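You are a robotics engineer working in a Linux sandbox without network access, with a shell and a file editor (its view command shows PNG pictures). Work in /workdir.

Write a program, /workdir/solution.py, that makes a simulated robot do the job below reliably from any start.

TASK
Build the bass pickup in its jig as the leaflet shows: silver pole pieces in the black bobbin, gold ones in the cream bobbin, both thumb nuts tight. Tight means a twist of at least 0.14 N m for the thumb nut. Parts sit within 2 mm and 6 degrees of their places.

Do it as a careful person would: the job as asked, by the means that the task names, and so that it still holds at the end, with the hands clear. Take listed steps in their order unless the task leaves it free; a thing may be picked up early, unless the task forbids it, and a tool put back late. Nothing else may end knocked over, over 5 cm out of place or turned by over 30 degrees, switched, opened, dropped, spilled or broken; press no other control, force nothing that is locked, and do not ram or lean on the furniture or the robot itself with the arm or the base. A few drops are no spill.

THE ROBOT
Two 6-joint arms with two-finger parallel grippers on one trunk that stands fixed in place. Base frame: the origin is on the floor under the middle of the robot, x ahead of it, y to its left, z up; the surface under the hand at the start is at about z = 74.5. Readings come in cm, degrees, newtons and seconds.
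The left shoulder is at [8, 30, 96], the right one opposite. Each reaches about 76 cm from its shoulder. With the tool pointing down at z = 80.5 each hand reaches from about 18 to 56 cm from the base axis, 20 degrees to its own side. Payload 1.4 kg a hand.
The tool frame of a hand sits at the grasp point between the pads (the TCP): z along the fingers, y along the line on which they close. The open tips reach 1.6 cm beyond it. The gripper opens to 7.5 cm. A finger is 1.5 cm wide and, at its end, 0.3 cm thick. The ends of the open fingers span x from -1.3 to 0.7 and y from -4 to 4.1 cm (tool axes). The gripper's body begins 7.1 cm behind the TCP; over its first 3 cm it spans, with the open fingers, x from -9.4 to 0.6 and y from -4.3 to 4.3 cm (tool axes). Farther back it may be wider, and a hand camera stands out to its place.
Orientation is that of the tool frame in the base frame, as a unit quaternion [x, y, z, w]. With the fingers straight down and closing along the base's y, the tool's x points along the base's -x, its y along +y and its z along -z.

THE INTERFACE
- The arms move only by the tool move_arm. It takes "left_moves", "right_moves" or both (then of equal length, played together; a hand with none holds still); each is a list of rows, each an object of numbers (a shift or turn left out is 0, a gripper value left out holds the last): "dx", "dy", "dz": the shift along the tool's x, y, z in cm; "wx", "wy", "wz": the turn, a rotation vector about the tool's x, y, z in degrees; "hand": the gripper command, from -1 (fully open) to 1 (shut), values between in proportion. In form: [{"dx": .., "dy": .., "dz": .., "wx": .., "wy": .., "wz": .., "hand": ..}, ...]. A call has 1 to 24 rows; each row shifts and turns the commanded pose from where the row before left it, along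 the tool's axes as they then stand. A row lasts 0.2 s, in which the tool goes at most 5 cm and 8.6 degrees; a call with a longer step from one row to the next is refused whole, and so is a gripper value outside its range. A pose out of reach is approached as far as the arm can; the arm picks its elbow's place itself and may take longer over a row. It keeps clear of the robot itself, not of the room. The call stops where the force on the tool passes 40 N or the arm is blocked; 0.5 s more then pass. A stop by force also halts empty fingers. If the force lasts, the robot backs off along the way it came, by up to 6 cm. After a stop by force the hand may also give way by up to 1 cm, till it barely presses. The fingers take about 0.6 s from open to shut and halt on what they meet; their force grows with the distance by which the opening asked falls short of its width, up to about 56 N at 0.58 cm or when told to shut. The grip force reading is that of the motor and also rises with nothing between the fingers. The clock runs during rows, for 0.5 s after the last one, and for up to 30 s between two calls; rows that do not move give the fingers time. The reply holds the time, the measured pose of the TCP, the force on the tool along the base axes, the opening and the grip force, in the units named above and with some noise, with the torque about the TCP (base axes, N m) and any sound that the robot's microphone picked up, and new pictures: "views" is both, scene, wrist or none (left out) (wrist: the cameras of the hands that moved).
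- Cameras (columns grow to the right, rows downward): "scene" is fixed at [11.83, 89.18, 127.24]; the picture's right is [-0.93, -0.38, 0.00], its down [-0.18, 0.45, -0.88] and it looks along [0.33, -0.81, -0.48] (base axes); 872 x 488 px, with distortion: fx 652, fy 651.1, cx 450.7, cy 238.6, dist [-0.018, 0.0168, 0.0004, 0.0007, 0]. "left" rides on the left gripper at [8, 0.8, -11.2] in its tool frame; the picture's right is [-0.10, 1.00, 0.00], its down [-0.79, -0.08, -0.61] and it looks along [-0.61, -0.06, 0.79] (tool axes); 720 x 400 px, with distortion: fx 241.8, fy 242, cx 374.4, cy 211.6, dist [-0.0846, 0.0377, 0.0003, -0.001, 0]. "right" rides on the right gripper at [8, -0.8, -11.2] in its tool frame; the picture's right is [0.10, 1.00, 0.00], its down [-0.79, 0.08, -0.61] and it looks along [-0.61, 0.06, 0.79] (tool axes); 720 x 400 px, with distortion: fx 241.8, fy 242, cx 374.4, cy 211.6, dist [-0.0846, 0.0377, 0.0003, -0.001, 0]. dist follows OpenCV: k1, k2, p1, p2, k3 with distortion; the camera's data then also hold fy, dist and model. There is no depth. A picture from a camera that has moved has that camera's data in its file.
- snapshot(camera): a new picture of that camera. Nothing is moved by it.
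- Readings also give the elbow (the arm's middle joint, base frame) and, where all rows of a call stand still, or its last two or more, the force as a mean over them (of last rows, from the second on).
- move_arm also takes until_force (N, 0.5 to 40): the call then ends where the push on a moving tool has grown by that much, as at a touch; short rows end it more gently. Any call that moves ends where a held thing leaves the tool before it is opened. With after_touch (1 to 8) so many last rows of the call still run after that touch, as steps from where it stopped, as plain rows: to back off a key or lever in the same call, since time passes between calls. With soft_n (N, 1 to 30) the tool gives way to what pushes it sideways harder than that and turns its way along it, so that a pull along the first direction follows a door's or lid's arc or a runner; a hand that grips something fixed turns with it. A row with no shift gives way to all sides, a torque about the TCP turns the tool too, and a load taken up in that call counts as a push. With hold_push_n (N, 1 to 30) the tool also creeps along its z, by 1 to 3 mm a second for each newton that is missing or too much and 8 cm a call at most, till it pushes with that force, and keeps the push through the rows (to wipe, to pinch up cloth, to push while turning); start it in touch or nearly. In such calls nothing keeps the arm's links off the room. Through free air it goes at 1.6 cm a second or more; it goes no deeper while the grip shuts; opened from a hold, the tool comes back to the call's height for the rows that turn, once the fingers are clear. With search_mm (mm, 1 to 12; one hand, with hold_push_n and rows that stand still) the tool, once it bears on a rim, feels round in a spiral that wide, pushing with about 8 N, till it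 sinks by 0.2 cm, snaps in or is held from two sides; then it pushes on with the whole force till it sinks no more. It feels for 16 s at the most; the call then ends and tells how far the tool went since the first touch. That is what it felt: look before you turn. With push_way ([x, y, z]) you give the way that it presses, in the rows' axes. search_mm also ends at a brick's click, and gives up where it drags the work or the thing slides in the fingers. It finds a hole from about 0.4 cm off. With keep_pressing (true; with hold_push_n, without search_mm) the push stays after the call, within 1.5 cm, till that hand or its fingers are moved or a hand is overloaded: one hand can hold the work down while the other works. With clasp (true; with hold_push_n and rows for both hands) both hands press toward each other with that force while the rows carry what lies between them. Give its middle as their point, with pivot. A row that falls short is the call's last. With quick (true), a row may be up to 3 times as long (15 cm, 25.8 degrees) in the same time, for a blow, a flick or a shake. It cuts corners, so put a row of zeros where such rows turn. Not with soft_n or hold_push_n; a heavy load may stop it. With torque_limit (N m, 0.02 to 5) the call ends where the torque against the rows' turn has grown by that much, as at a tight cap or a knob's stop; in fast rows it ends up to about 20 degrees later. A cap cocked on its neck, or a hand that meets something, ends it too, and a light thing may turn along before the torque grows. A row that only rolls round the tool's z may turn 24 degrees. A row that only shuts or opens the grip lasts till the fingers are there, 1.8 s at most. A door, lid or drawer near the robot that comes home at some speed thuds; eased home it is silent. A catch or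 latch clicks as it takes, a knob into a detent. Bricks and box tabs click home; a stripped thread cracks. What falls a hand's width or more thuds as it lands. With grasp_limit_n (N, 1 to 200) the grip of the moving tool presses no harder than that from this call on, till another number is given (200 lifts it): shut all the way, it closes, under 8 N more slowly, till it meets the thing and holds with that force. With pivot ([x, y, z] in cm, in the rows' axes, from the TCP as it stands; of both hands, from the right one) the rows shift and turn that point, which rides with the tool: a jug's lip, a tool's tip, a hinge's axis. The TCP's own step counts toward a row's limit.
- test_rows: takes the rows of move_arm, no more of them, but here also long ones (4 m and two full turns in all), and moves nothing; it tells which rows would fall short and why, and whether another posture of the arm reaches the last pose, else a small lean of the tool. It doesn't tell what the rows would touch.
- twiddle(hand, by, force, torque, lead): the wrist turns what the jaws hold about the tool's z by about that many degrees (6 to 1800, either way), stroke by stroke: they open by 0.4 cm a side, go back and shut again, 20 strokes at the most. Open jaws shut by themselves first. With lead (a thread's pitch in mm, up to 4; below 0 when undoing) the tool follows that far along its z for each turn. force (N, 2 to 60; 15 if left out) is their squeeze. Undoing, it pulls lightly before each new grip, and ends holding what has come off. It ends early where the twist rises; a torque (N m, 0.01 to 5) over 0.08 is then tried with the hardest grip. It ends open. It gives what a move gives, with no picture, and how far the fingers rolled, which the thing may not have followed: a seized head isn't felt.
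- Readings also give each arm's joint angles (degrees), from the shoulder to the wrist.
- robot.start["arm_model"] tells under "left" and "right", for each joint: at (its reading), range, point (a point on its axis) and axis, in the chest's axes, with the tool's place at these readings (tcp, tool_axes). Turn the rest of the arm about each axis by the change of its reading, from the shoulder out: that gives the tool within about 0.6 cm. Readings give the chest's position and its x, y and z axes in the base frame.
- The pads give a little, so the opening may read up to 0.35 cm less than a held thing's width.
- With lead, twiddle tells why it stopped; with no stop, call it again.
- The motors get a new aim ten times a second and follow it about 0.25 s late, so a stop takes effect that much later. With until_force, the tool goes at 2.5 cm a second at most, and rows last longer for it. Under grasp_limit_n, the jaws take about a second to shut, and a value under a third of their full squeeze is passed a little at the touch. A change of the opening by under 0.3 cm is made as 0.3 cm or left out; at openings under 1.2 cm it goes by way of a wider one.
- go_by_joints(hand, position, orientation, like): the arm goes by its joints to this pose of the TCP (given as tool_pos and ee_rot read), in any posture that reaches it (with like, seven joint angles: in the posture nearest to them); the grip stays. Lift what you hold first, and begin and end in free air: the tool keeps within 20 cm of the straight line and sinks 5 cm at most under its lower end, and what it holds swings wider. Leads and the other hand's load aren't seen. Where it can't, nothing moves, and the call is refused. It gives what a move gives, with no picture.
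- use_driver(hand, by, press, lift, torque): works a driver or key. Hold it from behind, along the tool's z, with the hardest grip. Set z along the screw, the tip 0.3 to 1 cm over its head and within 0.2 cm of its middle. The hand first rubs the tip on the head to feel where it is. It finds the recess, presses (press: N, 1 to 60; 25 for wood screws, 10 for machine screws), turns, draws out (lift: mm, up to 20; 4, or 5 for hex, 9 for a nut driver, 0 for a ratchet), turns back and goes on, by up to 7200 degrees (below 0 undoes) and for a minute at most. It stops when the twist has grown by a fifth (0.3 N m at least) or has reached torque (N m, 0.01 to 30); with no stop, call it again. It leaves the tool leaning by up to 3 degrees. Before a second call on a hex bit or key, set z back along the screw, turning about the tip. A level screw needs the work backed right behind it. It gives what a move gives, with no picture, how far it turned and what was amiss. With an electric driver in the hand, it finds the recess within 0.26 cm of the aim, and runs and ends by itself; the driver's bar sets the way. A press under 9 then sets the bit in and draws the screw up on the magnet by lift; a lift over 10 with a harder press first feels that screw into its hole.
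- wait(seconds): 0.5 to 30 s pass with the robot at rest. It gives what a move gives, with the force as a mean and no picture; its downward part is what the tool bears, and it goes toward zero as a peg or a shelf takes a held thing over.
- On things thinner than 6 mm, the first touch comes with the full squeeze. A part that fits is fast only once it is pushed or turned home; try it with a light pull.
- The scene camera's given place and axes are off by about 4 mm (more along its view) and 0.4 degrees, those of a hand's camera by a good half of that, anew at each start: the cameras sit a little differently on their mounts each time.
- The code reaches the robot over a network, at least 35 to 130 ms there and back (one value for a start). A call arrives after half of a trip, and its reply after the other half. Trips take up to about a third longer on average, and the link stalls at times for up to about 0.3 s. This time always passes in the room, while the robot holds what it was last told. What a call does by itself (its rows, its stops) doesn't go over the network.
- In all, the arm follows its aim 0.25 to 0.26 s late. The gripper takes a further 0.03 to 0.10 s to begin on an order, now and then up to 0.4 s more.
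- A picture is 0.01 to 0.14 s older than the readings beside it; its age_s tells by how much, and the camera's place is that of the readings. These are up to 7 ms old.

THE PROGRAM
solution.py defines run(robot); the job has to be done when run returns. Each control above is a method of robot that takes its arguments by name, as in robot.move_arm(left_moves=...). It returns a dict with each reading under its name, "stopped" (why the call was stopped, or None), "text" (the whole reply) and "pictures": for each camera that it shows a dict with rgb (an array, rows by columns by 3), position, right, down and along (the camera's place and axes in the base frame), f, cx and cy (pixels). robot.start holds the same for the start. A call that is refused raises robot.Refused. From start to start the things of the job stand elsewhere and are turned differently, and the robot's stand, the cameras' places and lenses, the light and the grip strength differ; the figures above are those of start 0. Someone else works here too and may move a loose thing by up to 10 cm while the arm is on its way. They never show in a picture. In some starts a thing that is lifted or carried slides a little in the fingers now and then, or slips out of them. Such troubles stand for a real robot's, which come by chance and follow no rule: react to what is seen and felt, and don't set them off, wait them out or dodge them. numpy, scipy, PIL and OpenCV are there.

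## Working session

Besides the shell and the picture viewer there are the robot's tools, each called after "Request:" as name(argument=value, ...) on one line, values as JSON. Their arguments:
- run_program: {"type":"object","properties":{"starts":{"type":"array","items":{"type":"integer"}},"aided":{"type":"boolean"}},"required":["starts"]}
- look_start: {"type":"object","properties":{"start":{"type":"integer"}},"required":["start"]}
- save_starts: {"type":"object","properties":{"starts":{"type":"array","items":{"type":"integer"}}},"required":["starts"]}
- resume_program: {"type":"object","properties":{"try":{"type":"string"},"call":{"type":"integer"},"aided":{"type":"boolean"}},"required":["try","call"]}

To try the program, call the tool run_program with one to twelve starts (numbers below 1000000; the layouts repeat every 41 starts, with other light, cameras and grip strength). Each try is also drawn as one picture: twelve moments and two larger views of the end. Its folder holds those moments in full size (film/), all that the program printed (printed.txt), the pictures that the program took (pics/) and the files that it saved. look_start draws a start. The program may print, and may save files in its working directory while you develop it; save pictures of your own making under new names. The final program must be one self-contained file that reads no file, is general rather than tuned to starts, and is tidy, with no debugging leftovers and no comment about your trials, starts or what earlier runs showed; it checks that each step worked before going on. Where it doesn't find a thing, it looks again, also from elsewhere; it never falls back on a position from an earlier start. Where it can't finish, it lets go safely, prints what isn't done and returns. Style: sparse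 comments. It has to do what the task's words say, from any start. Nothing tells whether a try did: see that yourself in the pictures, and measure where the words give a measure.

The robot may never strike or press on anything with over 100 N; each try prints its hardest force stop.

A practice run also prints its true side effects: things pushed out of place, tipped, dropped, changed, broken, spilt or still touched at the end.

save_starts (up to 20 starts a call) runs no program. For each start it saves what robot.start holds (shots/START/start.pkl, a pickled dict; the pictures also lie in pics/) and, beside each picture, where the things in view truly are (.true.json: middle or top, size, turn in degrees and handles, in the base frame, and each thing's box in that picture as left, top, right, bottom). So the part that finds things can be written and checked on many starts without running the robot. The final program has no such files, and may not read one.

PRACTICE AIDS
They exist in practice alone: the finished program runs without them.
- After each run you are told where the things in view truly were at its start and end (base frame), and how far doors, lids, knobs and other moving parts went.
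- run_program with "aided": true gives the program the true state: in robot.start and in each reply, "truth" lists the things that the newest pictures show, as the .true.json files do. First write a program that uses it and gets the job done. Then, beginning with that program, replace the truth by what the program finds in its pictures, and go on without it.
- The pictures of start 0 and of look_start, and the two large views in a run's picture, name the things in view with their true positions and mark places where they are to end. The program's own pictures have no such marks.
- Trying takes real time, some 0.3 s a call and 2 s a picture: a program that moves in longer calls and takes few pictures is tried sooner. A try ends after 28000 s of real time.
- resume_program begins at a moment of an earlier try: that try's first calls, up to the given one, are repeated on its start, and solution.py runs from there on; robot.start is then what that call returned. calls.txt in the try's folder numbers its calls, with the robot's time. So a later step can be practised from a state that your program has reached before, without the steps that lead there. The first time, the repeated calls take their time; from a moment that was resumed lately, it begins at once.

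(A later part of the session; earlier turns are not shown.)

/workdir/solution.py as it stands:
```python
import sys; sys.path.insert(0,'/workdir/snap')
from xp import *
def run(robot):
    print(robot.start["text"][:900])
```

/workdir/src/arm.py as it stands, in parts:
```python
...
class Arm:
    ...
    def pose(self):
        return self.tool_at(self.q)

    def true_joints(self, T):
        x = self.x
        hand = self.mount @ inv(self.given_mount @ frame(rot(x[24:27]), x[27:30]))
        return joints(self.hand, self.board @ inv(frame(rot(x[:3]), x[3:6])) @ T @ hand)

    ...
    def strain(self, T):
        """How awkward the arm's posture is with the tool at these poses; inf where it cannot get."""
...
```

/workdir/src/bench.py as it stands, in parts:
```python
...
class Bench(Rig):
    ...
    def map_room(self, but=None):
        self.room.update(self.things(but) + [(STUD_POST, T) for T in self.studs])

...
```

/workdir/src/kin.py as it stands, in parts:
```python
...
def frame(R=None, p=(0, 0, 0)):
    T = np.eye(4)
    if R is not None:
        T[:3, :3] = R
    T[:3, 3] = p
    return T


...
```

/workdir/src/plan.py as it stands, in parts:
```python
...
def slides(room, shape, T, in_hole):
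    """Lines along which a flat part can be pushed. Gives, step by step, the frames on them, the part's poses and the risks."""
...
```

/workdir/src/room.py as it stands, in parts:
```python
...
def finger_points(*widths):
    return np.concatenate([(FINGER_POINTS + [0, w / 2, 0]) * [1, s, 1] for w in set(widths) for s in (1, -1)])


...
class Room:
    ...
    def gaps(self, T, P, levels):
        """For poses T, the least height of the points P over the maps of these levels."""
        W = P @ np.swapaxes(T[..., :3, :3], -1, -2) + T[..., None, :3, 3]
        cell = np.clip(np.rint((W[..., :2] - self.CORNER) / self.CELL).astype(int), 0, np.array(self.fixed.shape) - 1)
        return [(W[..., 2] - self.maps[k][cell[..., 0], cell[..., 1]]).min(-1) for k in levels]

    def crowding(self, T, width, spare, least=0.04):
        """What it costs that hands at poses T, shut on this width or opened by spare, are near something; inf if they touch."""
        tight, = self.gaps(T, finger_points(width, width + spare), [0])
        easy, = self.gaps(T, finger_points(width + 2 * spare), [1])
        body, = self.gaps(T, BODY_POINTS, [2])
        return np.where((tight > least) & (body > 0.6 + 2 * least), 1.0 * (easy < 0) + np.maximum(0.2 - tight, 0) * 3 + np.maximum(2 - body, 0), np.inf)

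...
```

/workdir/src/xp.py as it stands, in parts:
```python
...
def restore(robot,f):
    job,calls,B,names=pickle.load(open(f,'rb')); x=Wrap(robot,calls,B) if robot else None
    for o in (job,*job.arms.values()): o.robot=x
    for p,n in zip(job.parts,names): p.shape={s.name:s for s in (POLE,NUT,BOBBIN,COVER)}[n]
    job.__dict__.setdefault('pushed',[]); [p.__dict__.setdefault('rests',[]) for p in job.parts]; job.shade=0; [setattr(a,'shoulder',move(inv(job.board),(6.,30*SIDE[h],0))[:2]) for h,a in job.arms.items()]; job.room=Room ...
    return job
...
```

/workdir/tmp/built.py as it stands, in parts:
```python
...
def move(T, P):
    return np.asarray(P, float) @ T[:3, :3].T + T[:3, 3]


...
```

```bash
cd /workdir/tmp; cat > l29.py <<'E'
import sys; sys.path.insert(0,'/workdir/src')
from xp import *
j=restore(None,'/workdir/runs/069_start193/s00.state')
part=max((p for p in j.parts if p.shape is BOBBIN),key=lambda p:p.pose[0,3]); print(part.pose)
arm=j.arms['left']
for at in (part.pose,frame(rot([0,0,-1]),(15.28,18.25,-.24)),frame(None,(14.7,18.25,-.24))):
    j.map_room(part)
    frames,poses,risks=slides(j.room,BOBBIN,at,True); fingers,eff=PUSHERS[True]
    print('at',at[:3,3])
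    for line in range(len(frames)):
        h=line//4*10
        if frames[line,0,1,3]>at[1,3]+2 and 70<=h<=190:
            T=frames[line]@fingers[:,None]
            st=arm.strain(T); cr=j.room.crowding(T,0.,0.); 
            a=np.maximum.accumulate(st,1); b=np.maximum.accumulate(st+cr,1)
            k=np.isfinite(b).sum(1).argmax()
            print(h,'risk n',np.isfinite(risks[line]).nonzero()[0],'strain n',np.isfinite(a).sum(1).max(),'both',np.isfinite(b).sum(1).max(),T[k,0,:3,2],T[k,0,2,:2],arm.true_joints(T[k])[1][:5])
E
python l29.py
```

```text
[[-0.91 -0.14  0.4  14.36]
 [ 0.15 -0.99 -0.01 17.8 ]
 [ 0.4   0.05  0.92  0.37]
 [ 0.    0.    0.    1.  ]]
at [14.36 17.8   0.37]
70 risk n [] strain n 3 both 2 [ 0.74 -0.52 -0.44] [-0.45  0.78] [50.78 51.   51.49 52.05 52.67]
80 risk n [] strain n 7 both 3 [ 0.78 -0.37 -0.5 ] [-0.43  0.75] [51.34 51.09 51.14 51.26 51.44]
90 risk n [] strain n 11 both 0 [ 0.    0.59 -0.81] [-0.45  0.38] [78.88 77.97 77.37 76.81 76.3 ]
100 risk n [] strain n 11 both 0 [-0.1   0.58 -0.81] [-0.45  0.38] [80.62 79.42 78.53 77.68 76.87]
110 risk n [] strain n 11 both 0 [-0.2   0.55 -0.81] [-0.45  0.38] [82.07 80.62 79.46 78.34 77.25]
120 risk n [] strain n 11 both 0 [-0.29  0.51 -0.81] [-0.45  0.38] [83.21 81.53 80.13 78.77 77.43]
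130 risk n [] strain n 0 both 0 [-0.38  0.45 -0.81] [-0.45  0.38] [84.03 82.15 80.56 78.98 77.42]
140 risk n [] strain n 0 both 0 [-0.45  0.38 -0.81] [-0.45  0.38] [84.55 82.51 80.74 78.99 77.25]
150 risk n [] strain n 0 both 0 [-0.51  0.29 -0.81] [-0.45  0.38] [84.75 82.59 80.7  78.82 76.95]
160 risk n [] strain n 0 both 0 [-0.55  0.2  -0.81] [-0.45  0.38] [84.66 82.43 80.46 78.49 76.53]
170 risk n [] strain n 0 both 0 [-0.58  0.1  -0.81] [-0.45  0.38] [84.28 82.02 80.02 78.02 76.02]
180 risk n [] strain n 0 both 0 [-0.59  0.   -0.81] [-0.45  0.38] [83.63 81.38 79.4  77.42 75.45]
190 risk n [] strain n 0 both 0 [-0.58 -0.1  -0.81] [-0.45  0.38] [82.71 80.53 78.62 76.72 74.82]
at [15.28 18.25 -0.24]
70 risk n [1 2] strain n 2 both 2 [ 0.84 -0.31 -0.44] [-0.45  0.78] [50.9  51.19 51.55 51.98 52.47]
80 risk n [1 2 3 4] strain n 5 both 3 [ 0.81 -0.38 -0.44] [-0.45  0.78] [50.79 50.79 50.86 51.   51.21]
90 risk n [ 1  2  3  4  5  6  7  8  9 10] strain n 11 both 0 [ 0.    0.59 -0.81] [-0.45  0.38] [79.   78.37 77.78 77.24 76.74]
100 risk n [1 2] strain n 11 both 0 [-0.1   0.58 -0.81] [-0.45  0.38] [80.76 79.84 78.96 78.12 77.32]
110 risk n [1] strain n 11 both 0 [-0.2   0.55 -0.81] [-0.45  0.38] [82.22 81.05 79.9  78.79 77.71]
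120 risk n [] strain n 11 both 0 [-0.29  0.51 -0.81] [-0.45  0.38] [83.38 81.97 80.59 79.23 77.9 ]
130 risk n [] strain n 0 both 0 [-0.38  0.45 -0.81] [-0.45  0.38] [84.21 82.61 81.02 79.45 77.9 ]
140 risk n [] strain n 0 both 0 [-0.45  0.38 -0.81] [-0.45  0.38] [84.74 82.97 81.22 79.47 77.74]
150 risk n [] strain n 0 both 0 [-0.51  0.29 -0.81] [-0.45  0.38] [84.96 83.07 81.19 79.31 77.44]
160 risk n [] strain n 0 both 0 [-0.55  0.2  -0.81] [-0.45  0.38] [84.88 82.92 80.95 78.99 77.03]
170 risk n [] strain n 0 both 0 [-0.58  0.1  -0.81] [-0.45  0.38] [84.52 82.52 80.52 78.52 76.53]
180 risk n [] strain n 0 both 0 [-0.59  0.   -0.81] [-0.45  0.38] [83.87 81.89 79.91 77.93 75.95]
190 risk n [] strain n 0 both 0 [-0.58 -0.1  -0.81] [-0.45  0.38] [82.97 81.05 79.14 77.23 75.32]
at [14.7  18.25 -0.24]
70 risk n [1 2 3] strain n 4 both 4 [ 0.84 -0.31 -0.44] [-0.45  0.78] [50.29 50.58 50.94 51.36 51.85]
80 risk n [ 1  2  3  4  5  6  7  8  9 10] strain n 8 both 3 [ 0.78 -0.37 -0.5 ] [-0.43  0.75] [50.98 50.97 51.04 51.17 51.37]
90 risk n [ 1  2  3  4  5  6  7  8  9 10] strain n 11 both 4 [ 0.84 -0.22 -0.5 ] [-0.43  0.75] [51.37 50.92 50.53 50.22 49.97]
100 risk n [] strain n 11 both 0 [-0.1   0.58 -0.81] [-0.45  0.38] [80.16 79.24 78.35 77.51 76.71]
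110 risk n [] strain n 11 both 0 [-0.2   0.55 -0.81] [-0.45  0.38] [81.62 80.44 79.29 78.18 77.1 ]
120 risk n [] strain n 11 both 0 [-0.29  0.51 -0.81] [-0.45  0.38] [82.77 81.36 79.98 78.62 77.28]
130 risk n [] strain n 0 both 0 [-0.38  0.45 -0.81] [-0.45  0.38] [83.6  82.   80.41 78.84 77.29]
140 risk n [] strain n 0 both 0 [-0.45  0.38 -0.81] [-0.45  0.38] [84.13 82.36 80.6  78.86 77.12]
150 risk n [] strain n 0 both 0 [-0.51  0.29 -0.81] [-0.45  0.38] [84.34 82.45 80.57 78.69 76.82]
160 risk n [] strain n 0 both 0 [-0.55  0.2  -0.81] [-0.45  0.38] [84.26 82.3  80.33 78.37 76.41]
170 risk n [] strain n 0 both 0 [-0.58  0.1  -0.81] [-0.45  0.38] [83.89 81.9  79.9  77.9  75.9 ]
180 risk n [] strain n 0 both 0 [-0.59  0.   -0.81] [-0.45  0.38] [83.25 81.27 79.29 77.31 75.33]
190 risk n [] strain n 0 both 0 [-0.58 -0.1  -0.81] [-0.45  0.38] [82.34 80.42 78.51 76.6  74.7 ]
```

```bash
cd /workdir/tmp; cat > l29.py <<'E'
import sys; sys.path.insert(0,'/workdir/src')
from xp import *
j=restore(None,'/workdir/runs/069_start193/s00.state')
part=max((p for p in j.parts if p.shape is BOBBIN),key=lambda p:p.pose[0,3])
arm=j.arms['left']
for at in (frame(rot([0,0,-1]),(15.28,18.25,-.24)),):
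    j.map_room(part)
    frames,poses,risks=slides(j.room,BOBBIN,at,True); fingers,eff=PUSHERS[True]
    for line in range(len(frames)):
        h=line//4*10
        if frames[line,0,1,3]>at[1,3]+2 and h==90:
            T=frames[line]@fingers[:,None]
            st=arm.strain(T)
            for k in np.flatnonzero(np.isfinite(st[:,:3]).all(1)):
                print(T[k,0,:3,2],T[k,0,2,:2],'str',arm.true_joints(T[k])[1][::3],'fing',j.room.gaps(T[k],finger_points(0.),[0])[0][::3],'body',j.room.gaps(T[k],BODY_POINTS,[2])[0][::3],BODY_POINTS[move(T[k,0],BODY_POINTS)[:,2].argmin()])
print(np.unique(fingers[:,2,:3].round(2),axis=0))
E
python l29.py
```

```text
[ 0.87 -0.23 -0.44] [-0.45  0.78] str [51.16 50.03 49.52 49.63] fing [0.9  0.91 1.09 1.09] body [ 0.09  0.82 -8.9  -8.9 ] [  9.6  -1.9 -10.2]
[[-0.9   0.   -0.44]
 [-0.89 -0.16 -0.44]
 [-0.89  0.16 -0.44]
 [-0.87  0.   -0.5 ]
 [-0.84 -0.31 -0.44]
 [-0.84  0.31 -0.44]
 [-0.83  0.   -0.56]
 [-0.82 -0.14 -0.56]
 [-0.82  0.14 -0.56]
 [-0.78 -0.45 -0.44]
 [-0.78 -0.28 -0.56]
 [-0.78 -0.14 -0.62]
 [-0.78  0.14 -0.62]
 [-0.78  0.28 -0.56]
 [-0.78  0.45 -0.44]
 [-0.75 -0.43 -0.5 ]
 [-0.75  0.43 -0.5 ]
 [-0.74  0.   -0.67]
 [-0.73 -0.13 -0.67]
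 [-0.73  0.13 -0.67]
 [-0.7  -0.25 -0.67]
 [-0.7   0.25 -0.67]
 [-0.69 -0.58 -0.44]
 [-0.69  0.   -0.72]
 [-0.69  0.58 -0.44]
 [-0.68 -0.12 -0.72]
 [-0.68  0.12 -0.72]
 [-0.68  0.39 -0.62]
 [-0.66 -0.56 -0.5 ]
 [-0.66  0.56 -0.5 ]
 [-0.65 -0.24 -0.72]
 [-0.65  0.24 -0.72]
 [-0.64  0.   -0.77]
 [-0.63 -0.11 -0.77]
 [-0.63  0.11 -0.77]
 [-0.6  -0.51 -0.62]
 [-0.6  -0.35 -0.72]
 [-0.6  -0.22 -0.77]
 [-0.6   0.22 -0.77]
 [-0.6   0.35 -0.72]
 [-0.6   0.51 -0.62]
 [-0.59  0.   -0.81]
 [-0.58 -0.69 -0.44]
 [-0.58 -0.1  -0.81]
 [-0.58  0.1  -0.81]
 [-0.58  0.69 -0.44]
 [-0.56 -0.66 -0.5 ]
 [-0.56 -0.32 -0.77]
 [-0.56  0.32 -0.77]
 [-0.56  0.66 -0.5 ]
 [-0.53 -0.64 -0.56]
 [-0.53 -0.45 -0.72]
 [-0.53  0.45 -0.72]
 [-0.53  0.64 -0.56]
 [-0.51 -0.6  -0.62]
 [-0.51  0.6  -0.62]
 [-0.49 -0.41 -0.77]
 [-0.49  0.41 -0.77]
 [-0.48 -0.57 -0.67]
 [-0.48  0.57 -0.67]
 [-0.45 -0.78 -0.44]
 [-0.45 -0.53 -0.72]
 [-0.45 -0.38 -0.81]
 [-0.45  0.38 -0.81]
 [-0.45  0.53 -0.72]
 [-0.45  0.78 -0.44]
 [-0.43 -0.75 -0.5 ]
 [-0.43  0.75 -0.5 ]
 [-0.41 -0.49 -0.77]
 [-0.41  0.49 -0.77]
 [-0.39 -0.68 -0.62]
 [-0.39  0.68 -0.62]
 [-0.38 -0.45 -0.81]
 [-0.38  0.45 -0.81]
 [-0.37 -0.64 -0.67]
 [-0.37  0.64 -0.67]
 [-0.35 -0.6  -0.72]
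 [-0.35  0.6  -0.72]
 [-0.32 -0.56 -0.77]
 [-0.32  0.56 -0.77]
 [-0.29 -0.51 -0.81]
 [-0.29  0.51 -0.81]
 [-0.28 -0.78 -0.56]
 [-0.28  0.78 -0.56]
 [-0.27 -0.74 -0.62]
 [-0.27  0.74 -0.62]
 [-0.2  -0.55 -0.81]
 [-0.2   0.55 -0.81]
 [ 0.24 -0.65 -0.72]
 [ 0.24  0.65 -0.72]
 [ 0.25 -0.7  -0.67]
 [ 0.25  0.7  -0.67]
 [ 0.27 -0.74 -0.62]
 [ 0.27  0.74 -0.62]]
```

```bash
cd /workdir/tmp; python ../src/build.py /workdir/solution.py; cp /workdir/solution.py /workdir/old/solution_073.py; rm -rf /workdir/old/src_073; cp -r /workdir/src /workdir/old/src_073; cd /tmp; python -c "
import sys; sys.path.insert(0,'/workdir'); import time; t=time.time(); import solution; print(time.time()-t)"
```

```text
unused set()
[] 2132 lines; longest 160
0.6891870498657227
```

Request:
run_program(starts=[1012,1013,1014,1015,1016,1017,1018,1019,1020,1021,1022,1023])

```text
start 1012: the program ran to its end; ended at 1526 s after 1125 calls; force stops 0; side effects: none; picture: runs/073_start1012/film.png
truly, at the start (base frame, cm): wound bobbin middle [37.6, -7.2, 75.1], turned -81.0 degrees; pole piece middle [40.6, -20.1, 76.5], turned -37.0 degrees; pole piece middle [20.4, -41.4, 76.5], turned 2.0 degrees; pole piece middle [68.6, -6.0, 75.6], turned 18.0 degrees; pole piece middle [52.3, -13.0, 76.5], turned -113.0 degrees; wound bobbin middle [68.4, -30.5, 75.1], turned 47.0 degrees; pole piece middle [24.7, -38.6, 76.5], turned 104.0 degrees; pole piece middle [35.0, -30.3, 76.5], turned 139.0 degrees; pole piece middle [31.9, -29.8, 76.5], turned -2.0 degrees; pole piece middle [34.9, -14.8, 75.6], turned 103.0 degrees; bass pickup cover middle [41.7, -45.8, 76.4], turned 129.0 degrees; thumb nut middle [30.7, -45.7, 76.5], turned 66.0 degrees; thumb nut middle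 [38.3, -27.3, 76.5], turned 107.0 degrees; pickup baseplate middle [45.6, -31.5, 78.2], turned -135.0 degrees; pickup kit board middle [45.6, -31.5, 76.1], turned -135.0 degrees
truly, at the end (base frame, cm): wound bobbin middle [44.8, -30.6, 78.3], turned -136.0 degrees; pole piece middle [42.8, -32.6, 78.8], turned -83.0 degrees; pole piece middle [45.5, -29.9, 78.8], turned 86.0 degrees; pole piece middle [44.1, -31.3, 78.8], turned -86.0 degrees; pole piece middle [46.9, -28.6, 78.8], turned 58.0 degrees; pole piece middle [47.1, -31.6, 78.8], turned -162.0 degrees; pole piece middle [44.4, -34.3, 78.8], turned 153.0 degrees; pole piece middle [45.8, -33.0, 78.8], turned 11.0 degrees; pole piece middle [48.5, -30.3, 78.8], turned 122.0 degrees; bass pickup cover middle [45.7, -31.4, 78.7], turned -136.0 degrees; thumb nut middle [50.0, -27.2, 79.5], turned 99.0 degrees; thumb nut middle [41.2, -35.7, 79.5], turned 31.0 degrees; pickup baseplate middle [45.6, -31.4, 78.2], turned -136.0 degrees; pickup kit board middle [45.6, -31.4, 76.1], turned -136.0 degrees
truly, parts that move: piano eighth octave c key slides from 0 (shut) to 10 (open) mm: -0 at the start, -0 to -0 on the way, -0 at the end; piano seventh octave a key slides from 0 (shut) to 10 (open) mm: -0 at the start, -0 to -0 on the way, -0 at the end; piano seventh octave b key slides from 0 (shut) to 10 (open) mm: -0 at the start, -0 to -0 on the way, -0 at the end
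Trying again: the pole will not go on
The pickup is built and both thumb nuts are tight.

start 1013: the program ran to its end; ended at 667 s after 299 calls; force stops 0; side effects: none; picture: runs/073_start1013/film.png
truly, at the start (base frame, cm): wound bobbin middle [46.1, 8.1, 75.1], turned 24.0 degrees; pole piece middle [59.0, 28.6, 75.6], turned 162.0 degrees; pole piece middle [42.2, -17.3, 75.6], turned -63.0 degrees; pole piece middle [54.6, 30.3, 75.6], turned 48.0 degrees; pole piece middle [54.6, 4.1, 76.5], turned 154.0 degrees; wound bobbin middle [78.8, 12.7, 75.8], turned -97.0 degrees; pole piece middle [49.8, -35.9, 75.0], turned -79.0 degrees; pole piece middle [52.3, -11.3, 76.5], turned 49.0 degrees; pole piece middle [40.8, -12.6, 75.6], turned -131.0 degrees; pole piece middle [51.1, 22.8, 76.5], turned 21.0 degrees; bass pickup cover middle [76.4, -22.5, 76.4], turned -72.0 degrees; thumb nut middle [64.3, -26.7, 76.5], turned 76.0 degrees; thumb nut middle [53.9, -5.5, 76.5], turned -39.0 degrees; pickup baseplate middle [64.5, -5.0, 78.2], turned -90.0 degrees
truly, at the end (base frame, cm): pole piece middle [59.0, 28.6, 75.6], turned 162.0 degrees; pole piece middle [42.2, -17.3, 75.6], turned -63.0 degrees; pole piece middle [54.6, 30.3, 75.6], turned 48.0 degrees; wound bobbin middle [78.8, 12.7, 75.8], turned -97.0 degrees; pole piece middle [49.8, -35.9, 75.0], turned -79.0 degrees; pole piece middle [52.3, -11.3, 76.5], turned 49.0 degrees; pole piece middle [40.8, -12.6, 75.6], turned -131.0 degrees; pole piece middle [51.1, 22.8, 76.5], turned 21.0 degrees; bass pickup cover middle [76.4, -22.5, 76.4], turned -72.0 degrees; thumb nut middle [64.3, -26.7, 76.5], turned 76.0 degrees; thumb nut middle [53.9, -5.5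, 76.5], turned -39.0 degrees
truly, parts that move: piano eighth octave c key slides from 0 (shut) to 10 (open) mm: -0 at the start, -0 to -0 on the way, -0 at the end
Trying again: the bobbin is out of the hands' reach
Trying again: the bobbin is out of the hands' reach
Trying again: the bobbin is out of the hands' reach
Trying again: the bobbin is out of the hands' reach
Trying again: the bobbin is out of the hands' reach
Trying again: the bobbin is out of the hands' reach
Trying again: the bobbin is out of the hands' reach
Trying again: the bobbin is out of the hands' reach
Trying again: the bobbin is out of the hands' reach
Trying again: the bobbin is out of the hands' reach
Trying again: the bobbin is out of the hands' reach
Trying again: the bobbin is out of the hands' reach
Trying again: the bobbin is out of the hands' reach
Trying again: the bobbin is out of the hands' reach
Not done: cream bobbin, black bobbin, gold pole 1, gold pole 2, gold pole 3, gold pole 4, silver pole 1, silver pole 2, silver pole 3, silver pole 4, cover, thumb nut 1, thumb nut 2

start 1014: the program ran to its end; ended at 1472 s after 1075 calls; force stops 0; side effects: none; picture: runs/073_start1014/film.png
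truly, at the start (base frame, cm): wound bobbin middle [33.5, 26.1, 75.7], turned -125.0 degrees; pole piece middle [38.5, 45.6, 76.5], turned 27.0 degrees; pole piece middle [43.0, 6.7, 76.5], turned -25.0 degrees; pole piece middle [38.6, 49.7, 75.6], turned -53.0 degrees; pole piece middle [45.7, 28.4, 76.5], turned -85.0 degrees; wound bobbin middle [53.6, 24.8, 76.0], turned 3.0 degrees; pole piece middle [29.6, 6.6, 75.6], turned 69.0 degrees; pole piece middle [25.8, 6.3, 75.6], turned 19.0 degrees; pole piece middle [37.2, 3.1, 76.5], turned -17.0 degrees; pole piece middle [31.2, 35.5, 75.6], turned -38.0 degrees; bass pickup cover middle [58.7, 8.6, 76.4], turned 100.0 degrees; thumb nut middle [38.5, -19.9, 75.6], turned 30.0 degrees; thumb nut middle [40.2, 15.9, 76.5], turned -50.0 degrees; pickup baseplate middle [49.5, 15.0, 78.2], turned -90.0 degrees; pickup kit board middle [49.5, 15.0, 76.1], turned -90.0 degrees
truly, at the end (base frame, cm): wound bobbin middle [48.3, 15.0, 78.3], turned -91.0 degrees; pole piece middle [48.3, 15.9, 78.8], turned -12.0 degrees; pole piece middle [48.2, 12.1, 78.8], turned -12.0 degrees; pole piece middle [48.4, 17.8, 78.8], turned 106.0 degrees; pole piece middle [48.3, 14.0, 78.8], turned 82.0 degrees; wound bobbin middle [50.7, 14.9, 78.3], turned -91.0 degrees; pole piece middle [50.6, 12.1, 78.8], turned -22.0 degrees; pole piece middle [50.7, 15.9, 78.8], turned 123.0 degrees; pole piece middle [50.7, 17.8, 78.8], turned 33.0 degrees; pole piece middle [50.6, 14.0, 78.8], turned 77.0 degrees; bass pickup cover middle [49.6, 15.0, 78.7], turned 89.0 degrees; thumb nut middle [49.4, 8.9, 79.5], turned 76.0 degrees; thumb nut middle [49.6, 21.1, 79.5], turned 55.0 degrees; yellow band t-shirt middle [51.2,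 65.8, 78.0], its own corners (two of the hem, then the upper outer ends) [[55.4, 68.4, 74.6], [51.5, 64.7, 74.6], [39.9, 68.5, 74.6], [48.2, 69.4, 74.6]], the middle of its top edge [48.1, 67.9, 80.3], 16% lying open; pickup baseplate middle [49.5, 15.0, 78.2], turned -91.0 degrees
truly, parts that move: piano eighth octave c key slides from 0 (shut) to 10 (open) mm: -0 at the start, -0 to -0 on the way, -0 at the end; piano seventh octave b key slides from 0 (shut) to 10 (open) mm: -0 at the start, -0 to -0 on the way, -0 at the end
The pickup is built and both thumb nuts are tight.

start 1015: the program ran to its end; ended at 1604 s after 1108 calls; force stops 0; side effects: none; picture: runs/073_start1015/film.png
truly, at the start (base frame, cm): wound bobbin middle [33.8, 23.3, 75.6], turned 85.0 degrees; pole piece middle [47.1, 14.0, 76.5], turned -11.0 degrees; pole piece middle [41.2, -10.4, 76.5], turned 160.0 degrees; pole piece middle [40.6, 23.8, 76.5], turned -71.0 degrees; pole piece middle [36.4, 40.0, 75.6], turned -82.0 degrees; wound bobbin middle [58.1, 10.3, 76.0], turned 140.0 degrees; pole piece middle [36.5, -6.0, 76.5], turned 22.0 degrees; pole piece middle [33.7, -1.9, 75.6], turned -16.0 degrees; pole piece middle [38.2, -23.4, 76.5], turned -139.0 degrees; pole piece middle [44.0, 39.5, 75.6], turned 107.0 degrees; bass pickup cover middle [55.9, -9.7, 76.4], turned -8.0 degrees; thumb nut middle [45.4, -24.6, 76.5], turned 47.0 degrees; thumb nut middle [42.0, 0.1, 76.5], turned -111.0 degrees; pickup baseplate middle [49.5, 5.0, 78.2], turned -90.0 degrees; pickup kit board middle [49.5, 5.0, 76.1], turned -90.0 degrees; yellow band t-shirt middle [51.2, 55.8, 78.0], its own corners (two of the hem, then the upper outer ends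) [[55.4, 58.4, 74.6], [51.5, 54.7, 74.6], [39.9, 58.5, 74.6], [48.2, 59.4, 74.6]], the middle of its top edge [48.0, 57.9, 80.3], 16% lying open
truly, at the end (base frame, cm): wound bobbin middle [48.4, 5.0, 78.3], turned -90.0 degrees; pole piece middle [48.3, 4.1, 78.8], turned 57.0 degrees; pole piece middle [48.4, 7.8, 78.8], turned 145.0 degrees; pole piece middle [48.3, 6.0, 78.8], turned -79.0 degrees; pole piece middle [48.3, 2.2, 78.8], turned 96.0 degrees; wound bobbin middle [50.7, 5.0, 78.3], turned 90.0 degrees; pole piece middle [50.7, 2.1, 78.8], turned 33.0 degrees; pole piece middle [50.7, 4.1, 78.8], turned -167.0 degrees; pole piece middle [50.7, 6.0, 78.8], turned 113.0 degrees; pole piece middle [50.7, 7.9, 78.8], turned -115.0 degrees; bass pickup cover middle [49.5, 5.1, 78.7], turned -91.0 degrees; thumb nut middle [49.6, 11.1, 79.5], turned 69.0 degrees; thumb nut middle [49.5, -1.1, 79.5], turned 145.0 degrees; yellow band t-shirt middle [51.2, 55.8, 78.0], its own corners (two of the hem, then the upper outer ends) [[55.4, 58.4, 74.6], [51.5, 54.7, 74.6], [39.9, 58.5, 74.6], [48.2, 59.4, 74.6]], the middle of its top edge [48.0, 57.9, 80.3], 16% lying open
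truly, parts that move: piano eighth octave c key slides from 0 (shut) to 10 (open) mm: -0 at the start, -0 to -0 on the way, -0 at the end
Trying again: the bobbin is not where it was
Trying again: the pole is of the other colour
The pickup is built and both thumb nuts are tight.

start 1016: the program ran to its end; ended at 1358 s after 938 calls; force stops 0; side effects: none; picture: runs/073_start1016/film.png
truly, at the start (base frame, cm): wound bobbin middle [36.5, 33.6, 76.0], turned 90.0 degrees; pole piece middle [45.7, 43.4, 75.6], turned 8.0 degrees; pole piece middle [35.0, -2.6, 75.6], turned 96.0 degrees; pole piece middle [50.4, 22.9, 76.5], turned -79.0 degrees; pole piece middle [39.3, 19.4, 76.5], turned 32.0 degrees; wound bobbin middle [64.7, 23.1, 75.1], turned -88.0 degrees; pole piece middle [41.9, 2.9, 76.5], turned 125.0 degrees; pole piece middle [41.4, -15.2, 76.5], turned 176.0 degrees; pole piece middle [38.1, -13.8, 76.5], turned -142.0 degrees; pole piece middle [40.4, 22.4, 76.5], turned 30.0 degrees; bass pickup cover middle [54.4, -10.0, 76.4], turned -32.0 degrees; thumb nut middle [31.3, 8.8, 75.6], turned 1.0 degrees; thumb nut middle [39.4, -23.3, 75.6], turned -160.0 degrees; pickup baseplate middle [49.5, 10.0, 78.2], turned -90.0 degrees; pickup kit board middle [49.5, 10.0, 76.1], turned -90.0 degrees
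truly, at the end (base frame, cm): wound bobbin middle [48.3, 10.0, 78.3], turned 89.0 degrees; pole piece middle [48.4, 12.9, 78.8], turned -125.0 degrees; pole piece middle [48.3, 11.0, 78.8], turned -170.0 degrees; pole piece middle [48.3, 9.1, 78.8], turned -147.0 degrees; pole piece middle [48.2, 7.2, 78.8], turned 24.0 degrees; wound bobbin middle [50.7, 10.0, 78.3], turned -91.0 degrees; pole piece middle [50.6, 7.2, 78.8], turned -79.0 degrees; pole piece middle [50.7, 11.0, 78.8], turned 169.0 degrees; pole piece middle [50.7, 12.9, 78.8], turned 100.0 degrees; pole piece middle [50.6, 9.1, 78.8], turned 34.0 degrees; bass pickup cover middle [49.5, 10.0, 78.7], turned -91.0 degrees; thumb nut middle [49.4, 3.9, 79.5], turned -62.0 degrees; thumb nut middle [49.6, 16.1, 79.5], turned 155.0 degrees; yellow band t-shirt middle [51.2, 60.8, 78.0], its own corners (two of the hem, then the upper outer ends) [[55.4, 63.4, 74.6], [51.5, 59.7, 74.6], [39.9, 63.5, 74.6], [48.2, 64.4, 74.6]], the middle of its top edge [48.1, 62.9, 80.3], 16% lying open
truly, parts that move: piano eighth octave c key slides from 0 (shut) to 10 (open) mm: -0 at the start, -0 to -0 on the way, -0 at the end; piano seventh octave b key slides from 0 (shut) to 10 (open) mm: -0 at the start, -0 to -0 on the way, -0 at the end
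The pickup is built and both thumb nuts are tight.

start 1017: the program ran to its end; ended at 1732 s after 1157 calls; force stops 0; side effects: none; picture: runs/073_start1017/film.png
truly, at the start (base frame, cm): wound bobbin middle [46.7, 7.6, 76.0], turned 24.0 degrees; pole piece middle [49.4, 29.1, 76.5], turned 80.0 degrees; pole piece middle [37.6, -19.7, 75.6], turned 108.0 degrees; pole piece middle [46.8, 18.4, 76.5], turned 21.0 degrees; pole piece middle [42.0, 19.4, 75.6], turned -164.0 degrees; wound bobbin middle [74.2, 13.3, 75.7], turned 84.0 degrees; pole piece middle [48.5, -16.1, 76.5], turned 175.0 degrees; pole piece middle [48.5, -12.8, 76.5], turned 62.0 degrees; pole piece middle [45.9, -32.0, 75.6], turned -79.0 degrees; pole piece middle [48.9, 21.0, 76.5], turned 112.0 degrees; bass pickup cover middle [71.9, -4.9, 76.4], turned -102.0 degrees; thumb nut middle [45.4, -2.6, 75.8], turned 123.0 degrees; thumb nut middle [48.2, 0.1, 76.5], turned -89.0 degrees; pickup baseplate middle [59.5, 0.0, 78.2], turned -90.0 degrees; pickup kit board middle [59.5, 0.0, 76.1], turned -90.0 degrees
truly, at the end (base frame, cm): pole piece middle [58.3, -1.0, 78.8], turned 85.0 degrees; pole piece middle [58.3, 2.8, 78.8], turned 146.0 degrees; pole piece middle [58.3, -2.9, 78.8], turned 94.0 degrees; pole piece middle [58.3, 0.9, 78.8], turned 178.0 degrees; pole piece middle [60.6, 0.9, 78.8], turned 168.0 degrees; pole piece middle [60.7, 2.8, 78.8], turned 79.0 degrees; pole piece middle [60.6, -1.0, 78.8], turned 26.0 degrees; pole piece middle [60.6, -2.9, 78.8], turned 111.0 degrees; bass pickup cover middle [59.5, 0.0, 78.7], turned 90.0 degrees; thumb nut middle [59.5, 6.0, 79.5], turned -151.0 degrees; thumb nut middle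 [59.4, -6.2, 79.5], turned 175.0 degrees; yellow band t-shirt middle [61.2, 50.8, 78.0], its own corners (two of the hem, then the upper outer ends) [[65.4, 53.4, 74.6], [61.5, 49.7, 74.6], [49.9, 53.5, 74.6], [58.2, 54.4, 74.6]], the middle of its top edge [58.0, 52.9, 80.3], 16% lying open
truly, parts that move: piano eighth octave c key slides from 0 (shut) to 10 (open) mm: -0 at the start, -0 to -0 on the way, -0 at the end; piano seventh octave b key slides from 0 (shut) to 10 (open) mm: -0 at the start, -0 to -0 on the way, -0 at the end; piano seventh octave a key slides from 0 (shut) to 10 (open) mm: -0 at the start, -0 to -0 on the way, -0 at the end
The pickup is built and both thumb nuts are tight.

start 1018: the program ran to its end; ended at 1420 s after 1000 calls; force stops 0; side effects: none; picture: runs/073_start1018/film.png
truly, at the start (base frame, cm): wound bobbin middle [44.3, -20.4, 76.0], turned 126.0 degrees; pole piece middle [51.3, -19.4, 76.5], turned 2.0 degrees; pole piece middle [25.9, -28.5, 75.6], turned 53.0 degrees; pole piece middle [66.6, -6.7, 75.6], turned 70.0 degrees; pole piece middle [56.9, -11.0, 76.5], turned 24.0 degrees; wound bobbin middle [60.8, -40.9, 76.0], turned 84.0 degrees; pole piece middle [22.2, -44.5, 76.5], turned -163.0 degrees; pole piece middle [31.8, -37.5, 76.5], turned -111.0 degrees; pole piece middle [29.6, -40.2, 76.5], turned 28.0 degrees; pole piece middle [63.8, -1.2, 75.6], turned 86.0 degrees; bass pickup cover middle [40.6, -57.6, 76.4], turned -58.0 degrees; thumb nut middle [35.3, -28.4, 75.8], turned 164.0 degrees; thumb nut middle [32.0, -51.8, 76.9], turned -135.0 degrees; pickup baseplate middle [49.1, -35.0, 78.2], turned -135.0 degrees; pickup kit board middle [49.1, -35.0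, 76.1], turned -135.0 degrees
truly, at the end (base frame, cm): wound bobbin middle [48.2, -34.2, 78.3], turned 44.0 degrees; pole piece middle [46.2, -36.2, 78.8], turned -57.0 degrees; pole piece middle [48.9, -33.6, 78.8], turned 123.0 degrees; pole piece middle [50.3, -32.2, 78.8], turned 55.0 degrees; pole piece middle [47.5, -34.9, 78.8], turned -153.0 degrees; wound bobbin middle [49.9, -35.9, 78.3], turned 44.0 degrees; pole piece middle [51.9, -33.9, 78.8], turned 77.0 degrees; bass pickup cover middle [49.1, -35.0, 78.7], turned -136.0 degrees; thumb nut middle [53.4, -30.8, 79.5], turned 70.0 degrees; thumb nut middle [44.7, -39.3, 79.5], turned 38.0 degrees; pickup baseplate middle [49.1, -35.1, 78.2], turned -136.0 degrees; pickup kit board middle [49.1, -35.1, 76.1], turned -136.0 degrees
truly, parts that move: piano eighth octave c key slides from 0 (shut) to 10 (open) mm: -0 at the start, -0 to -0 on the way, -0 at the end; piano seventh octave a key slides from 0 (shut) to 10 (open) mm: -0 at the start, -0 to -0 on the way, -0 at the end; piano seventh octave b key slides from 0 (shut) to 10 (open) mm: -0 at the start, -0 to -0 on the way, -0 at the end
Trying again: the bobbin is not down in its place
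The pickup is built and both thumb nuts are tight.

start 1019: the program ran to its end; ended at 1490 s after 1089 calls; force stops 0; side effects: none; picture: runs/073_start1019/film.png
truly, at the start (base frame, cm): wound bobbin middle [59.9, -18.9, 76.0], turned -142.0 degrees; pole piece middle [43.9, -10.7, 75.6], turned -126.0 degrees; pole piece middle [27.8, -31.3, 76.5], turned -42.0 degrees; pole piece middle [51.4, -5.9, 75.6], turned 88.0 degrees; pole piece middle [65.4, -2.6, 75.6], turned -43.0 degrees; wound bobbin middle [52.2, -38.5, 76.0], turned -141.0 degrees; pole piece middle [19.8, -37.1, 75.6], turned -124.0 degrees; pole piece middle [23.6, -31.7, 75.6], turned 160.0 degrees; pole piece middle [26.3, -25.2, 75.6], turned 67.0 degrees; pole piece middle [53.2, -10.3, 76.5], turned 106.0 degrees; bass pickup cover middle [38.0, -50.1, 76.4], turned -136.0 degrees; thumb nut middle [36.0, -27.7, 76.5], turned -167.0 degrees; thumb nut middle [17.0, -49.0, 75.5], turned -45.0 degrees; pickup baseplate middle [45.6, -31.5, 78.2], turned -135.0 degrees; pickup kit board middle [45.6, -31.5, 76.1], turned -135.0 degrees; pickup leaflet middle [65.1, -49.9, 87.8], turned -132.0 degrees
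truly, at the end (base frame, cm): wound bobbin middle [44.7, -30.7, 78.3], turned -136.0 degrees; pole piece middle [46.7, -28.8, 78.8], turned 167.0 degrees; pole piece middle [45.4, -30.1, 78.8], turned 114.0 degrees; pole piece middle [44.0, -31.4, 78.8], turned 10.0 degrees; pole piece middle [42.6, -32.7, 78.8], turned 55.0 degrees; wound bobbin middle [46.3, -32.5, 78.3], turned -136.0 degrees; pole piece middle [48.4, -30.5, 78.8], turned -36.0 degrees; pole piece middle [44.3, -34.4, 78.8], turned -12.0 degrees; pole piece middle [47.0, -31.8, 78.8], turned 74.0 degrees; pole piece middle [45.7, -33.1, 78.8], turned -102.0 degrees; bass pickup cover middle [45.6, -31.5, 78.7], turned -136.0 degrees; thumb nut middle [41.1, -35.8, 79.5], turned 102.0 degrees; thumb nut middle [49.9, -27.4, 79.5], turned -21.0 degrees; pickup baseplate middle [45.5, -31.6, 78.2], turned -136.0 degrees; pickup kit board middle [45.5, -31.6, 76.1], turned -136.0 degrees
truly, parts that move: piano eighth octave c key slides from 0 (shut) to 10 (open) mm: -0 at the start, -0 to -0 on the way, -0 at the end; piano seventh octave a key slides from 0 (shut) to 10 (open) mm: -0 at the start, -0 to -0 on the way, -0 at the end; piano seventh octave b key slides from 0 (shut) to 10 (open) mm: -0 at the start, -0 to -0 on the way, -0 at the end
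The pickup is built and both thumb nuts are tight.

start 1020: the program ran to its end; ended at 2778 s after 1829 calls; force stops 0; side effects: none; picture: runs/073_start1020/film.png
truly, at the start (base frame, cm): wound bobbin middle [67.0, -18.9, 76.0], turned -142.0 degrees; pole piece middle [72.0, -2.8, 75.6], turned 163.0 degrees; pole piece middle [25.8, -41.1, 76.5], turned 105.0 degrees; pole piece middle [47.5, -20.1, 76.5], turned -105.0 degrees; pole piece middle [60.0, -9.5, 76.5], turned 168.0 degrees; wound bobbin middle [68.2, -33.6, 76.0], turned 78.0 degrees; pole piece middle [30.0, -35.9, 76.5], turned -147.0 degrees; pole piece middle [26.5, -37.4, 75.6], turned -53.0 degrees; pole piece middle [24.0, -47.5, 75.6], turned -61.0 degrees; pole piece middle [67.9, 0.1, 75.6], turned -18.0 degrees; bass pickup cover middle [49.9, -50.1, 76.4], turned -168.0 degrees; thumb nut middle [33.6, -48.3, 76.5], turned 27.0 degrees; thumb nut middle [23.0, -54.2, 75.5], turned 143.0 degrees; pickup baseplate middle [52.7, -31.5, 78.2], turned -135.0 degrees; pickup kit board middle [52.7, -31.5, 76.1], turned -135.0 degrees
truly, at the end (base frame, cm): wound bobbin middle [51.8, -30.6, 78.3], turned -135.0 degrees; pole piece middle [49.7, -32.7, 78.8], turned 124.0 degrees; pole piece middle [51.1, -31.3, 78.8], turned 49.0 degrees; pole piece middle [53.8, -28.6, 78.8], turned -138.0 degrees; pole piece middle [52.4, -30.0, 78.8], turned 63.0 degrees; wound bobbin middle [53.4, -32.3, 78.3], turned 45.0 degrees; pole piece middle [54.1, -31.6, 78.8], turned 152.0 degrees; pole piece middle [52.8, -33.0, 78.8], turned 62.0 degrees; pole piece middle [51.4, -34.4, 78.8], turned 145.0 degrees; pole piece middle [55.4, -30.3, 78.8], turned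 171.0 degrees; bass pickup cover middle [56.8, -41.9, 76.4], turned -140.0 degrees; thumb nut middle [33.8, -48.5, 76.5], turned -43.0 degrees; thumb nut middle [23.0, -54.2, 75.5], turned 143.0 degrees; pickup baseplate middle [52.6, -31.5, 78.2], turned -135.0 degrees; pickup kit board middle [52.7, -31.5, 76.1], turned -135.0 degrees
truly, parts that move: piano eighth octave c key slides from 0 (shut) to 10 (open) mm: -0 at the start, -0 to -0 on the way, -0 at the end; piano seventh octave a key slides from 0 (shut) to 10 (open) mm: -0 at the start, -0 to -0 on the way, -0 at the end; piano seventh octave b key slides from 0 (shut) to 10 (open) mm: -0 at the start, -0 to -0 on the way, -0 at the end; piano seventh octave g key slides from 0 (shut) to 10 (open) mm: -0 at the start, -0 to -0 on the way, -0 at the end
Trying again: the pole is not where it was
Trying again: the pole cannot be reached
Trying again: the pole is of the other colour
Trying again: stopped in row 10 (right hand): the held thing left the tool; the commanded pose is now the measured one
Trying again: the cover was missed by the fingers
Trying again: the cover is not where it was
Trying again: a cover is lost
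On the way to a viewpoint: the arm fell short
Trying again: a cover is lost
Trying again: a cover is lost
Trying again: a cover is lost
Trying again: a cover is lost
Trying again: no cover is to be found
Trying again: a cover is lost
Trying again: no cover is to be found
Trying again: a cover is lost
Trying again: no cover is to be found
Trying again: a cover is lost
Not done: cover, thumb nut 1, thumb nut 2

start 1021: the program ran to its end; ended at 1393 s after 968 calls; force stops 0; side effects: none; picture: runs/073_start1021/film.png
truly, at the start (base frame, cm): wound bobbin middle [35.2, 26.8, 75.9], turned -3.0 degrees; pole piece middle [41.5, 50.5, 75.6], turned -45.0 degrees; pole piece middle [36.4, -5.4, 76.5], turned -80.0 degrees; pole piece middle [46.9, 25.8, 76.5], turned 60.0 degrees; pole piece middle [35.5, 39.6, 75.6], turned -48.0 degrees; wound bobbin middle [57.8, 15.2, 76.0], turned -116.0 degrees; pole piece middle [37.1, -2.0, 76.5], turned 57.0 degrees; pole piece middle [37.5, -13.1, 76.5], turned -167.0 degrees; pole piece middle [43.5, 7.8, 76.5], turned 147.0 degrees; pole piece middle [38.4, 48.3, 75.6], turned 4.0 degrees; bass pickup cover middle [57.4, 2.7, 76.4], turned 178.0 degrees; thumb nut middle [36.5, 12.5, 76.5], turned 142.0 degrees; thumb nut middle [49.4, -5.3, 76.5], turned -46.0 degrees; pickup baseplate middle [49.5, 15.0, 78.2], turned -90.0 degrees; pickup kit board middle [49.5, 15.0, 76.1], turned -90.0 degrees; piano eighth octave c key middle [62.6, -47.5, 72.7], slid to -0.0 (shut 0.0, open 1.0)
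truly, at the end (base frame, cm): wound bobbin middle [48.3, 14.9, 78.3], turned -91.0 degrees; pole piece middle [48.3, 17.8, 78.8], turned -146.0 degrees; pole piece middle [48.2, 12.1, 78.8], turned -60.0 degrees; pole piece middle [48.3, 15.9, 78.8], turned 63.0 degrees; pole piece middle [48.2, 14.0, 78.8], turned 56.0 degrees; wound bobbin middle [50.6, 14.9, 78.3], turned -91.0 degrees; pole piece middle [50.6, 15.9, 78.8], turned -43.0 degrees; pole piece middle [50.6, 14.0, 78.8], turned -138.0 degrees; pole piece middle [50.6, 12.1, 78.8], turned 79.0 degrees; pole piece middle [50.7, 17.8, 78.8], turned 146.0 degrees; bass pickup cover middle [49.5, 15.0, 78.7], turned 90.0 degrees; thumb nut middle [49.4, 8.8, 79.5], turned 90.0 degrees; thumb nut middle [49.6, 21.0, 79.5], turned 94.0 degrees; yellow band t-shirt middle [51.2, 65.8, 78.0], its own corners (two of the hem, then the upper outer ends) [[55.4, 68.4, 74.6], [51.5, 64.7, 74.6], [39.9, 68.5, 74.6], [48.2, 69.4, 74.6]], the middle of its top edge [48.1, 67.9, 80.3], 16% lying open
truly, parts that move: piano eighth octave c key slides from 0 (shut) to 10 (open) mm: -0 at the start, -0 to -0 on the way, -0 at the end; piano seventh octave b key slides from 0 (shut) to 10 (open) mm: -0 at the start, -0 to -0 on the way, -0 at the end
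Trying again: the nut is not where it was
The pickup is built and both thumb nuts are tight.

start 1022: the program ran to its end; ended at 1704 s after 1256 calls; force stops 0; side effects: none; picture: runs/073_start1022/film.png
truly, at the start (base frame, cm): wound bobbin middle [40.8, 8.2, 76.0], turned 34.0 degrees; pole piece middle [51.6, 7.1, 76.5], turned -32.0 degrees; pole piece middle [42.5, -15.8, 76.5], turned -173.0 degrees; pole piece middle [43.6, 16.4, 76.5], turned 72.0 degrees; pole piece middle [49.1, -0.4, 76.5], turned -120.0 degrees; wound bobbin middle [67.2, -2.1, 76.0], turned 83.0 degrees; pole piece middle [44.7, -13.1, 76.5], turned 6.0 degrees; pole piece middle [42.0, -31.8, 76.5], turned -139.0 degrees; pole piece middle [46.9, -11.3, 76.5], turned -3.0 degrees; pole piece middle [51.5, 4.2, 76.5], turned 26.0 degrees; bass pickup cover middle [62.0, -25.0, 76.4], turned -95.0 degrees; thumb nut middle [50.0, -14.8, 76.4], turned -19.0 degrees; thumb nut middle [53.5, -19.6, 76.4], turned -59.0 degrees; pickup baseplate middle [54.5, -5.0, 78.2], turned -90.0 degrees; pickup kit board middle [54.5, -5.0, 76.1], turned -90.0 degrees
truly, at the end (base frame, cm): pole piece middle [53.3, -6.0, 78.8], turned -16.0 degrees; pole piece middle [53.3, -4.1, 78.8], turned -63.0 degrees; pole piece middle [53.2, -7.9, 78.8], turned 145.0 degrees; pole piece middle [53.3, -2.3, 78.8], turned -79.0 degrees; pole piece middle [55.7, -4.2, 78.8], turned 88.0 degrees; pole piece middle [55.7, -2.3, 78.8], turned -104.0 degrees; pole piece middle [55.6, -8.0, 78.8], turned 15.0 degrees; pole piece middle [55.7, -6.1, 78.8], turned 59.0 degrees; bass pickup cover middle [54.4, -5.0, 78.7], turned -91.0 degrees; thumb nut middle [54.4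, -11.2, 79.5], turned -174.0 degrees; thumb nut middle [54.5, 1.0, 79.5], turned 90.0 degrees
truly, parts that move: piano eighth octave c key slides from 0 (shut) to 10 (open) mm: -0 at the start, -0 to -0 on the way, -0 at the end; piano seventh octave b key slides from 0 (shut) to 10 (open) mm: -0 at the start, -0 to -0 on the way, -0 at the end; piano seventh octave a key slides from 0 (shut) to 10 (open) mm: -0 at the start, -0 to -0 on the way, -0 at the end
Trying again: the bobbin is not where it was
Trying again: the bobbin is not where it was
The pickup is built and both thumb nuts are tight.

start 1023: the program ran to its end; ended at 1440 s after 980 calls; force stops 0; side effects: none; picture: runs/073_start1023/film.png
truly, at the start (base frame, cm): wound bobbin middle [36.3, 3.4, 76.0], turned 160.0 degrees; pole piece middle [51.8, 6.4, 76.5], turned -162.0 degrees; pole piece middle [36.7, -17.3, 76.5], turned 103.0 degrees; pole piece middle [31.7, 14.1, 75.6], turned -126.0 degrees; pole piece middle [38.3, 28.9, 75.6], turned -60.0 degrees; wound bobbin middle [58.5, 2.4, 76.0], turned 133.0 degrees; pole piece middle [40.6, -33.2, 76.5], turned 29.0 degrees; pole piece middle [32.2, -22.5, 75.6], turned -3.0 degrees; pole piece middle [36.7, -27.4, 76.5], turned -1.0 degrees; pole piece middle [46.2, 4.5, 76.5], turned -43.0 degrees; bass pickup cover middle [59.4, -24.0, 76.4], turned -11.0 degrees; thumb nut middle [34.2, -7.0, 75.6], turned -32.0 degrees; thumb nut middle [48.8, -21.2, 76.5], turned -29.0 degrees; pickup baseplate middle [49.5, -5.0, 78.2], turned -90.0 degrees; pickup kit board middle [49.5, -5.0, 76.1], turned -90.0 degrees
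truly, at the end (base frame, cm): wound bobbin middle [48.3, -5.1, 78.3], turned 89.0 degrees; pole piece middle [48.4, -2.2, 78.8], turned 122.0 degrees; pole piece middle [48.3, -6.0, 78.8], turned -68.0 degrees; pole piece middle [48.3, -4.1, 78.8], turned -147.0 degrees; pole piece middle [48.3, -7.9, 78.8], turned -99.0 degrees; pole piece middle [50.7, -2.2, 78.8], turned 78.0 degrees; pole piece middle [50.6, -6.0, 78.8], turned 146.0 degrees; pole piece middle [50.7, -4.2, 78.8], turned -49.0 degrees; pole piece middle [50.7, -7.9, 78.8], turned -147.0 degrees; bass pickup cover middle [49.4, -5.0, 78.7], turned 89.0 degrees; thumb nut middle [49.4, -11.2, 79.5], turned 98.0 degrees; thumb nut middle [49.5, 1.0, 79.5], turned -173.0 degrees; yellow band t-shirt middle [51.2, 45.8, 78.0], its own corners (two of the hem, then the upper outer ends) [[55.4, 48.4, 74.6], [51.5, 44.7, 74.6], [39.9, 48.5, 74.6], [48.2, 49.4, 74.6]], the middle of its top edge [48.0, 47.9, 80.3], 16% lying open
truly, parts that move: piano eighth octave c key slides from 0 (shut) to 10 (open) mm: -0 at the start, -0 to -0 on the way, -0 at the end
The pickup is built and both thumb nuts are tight.
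```

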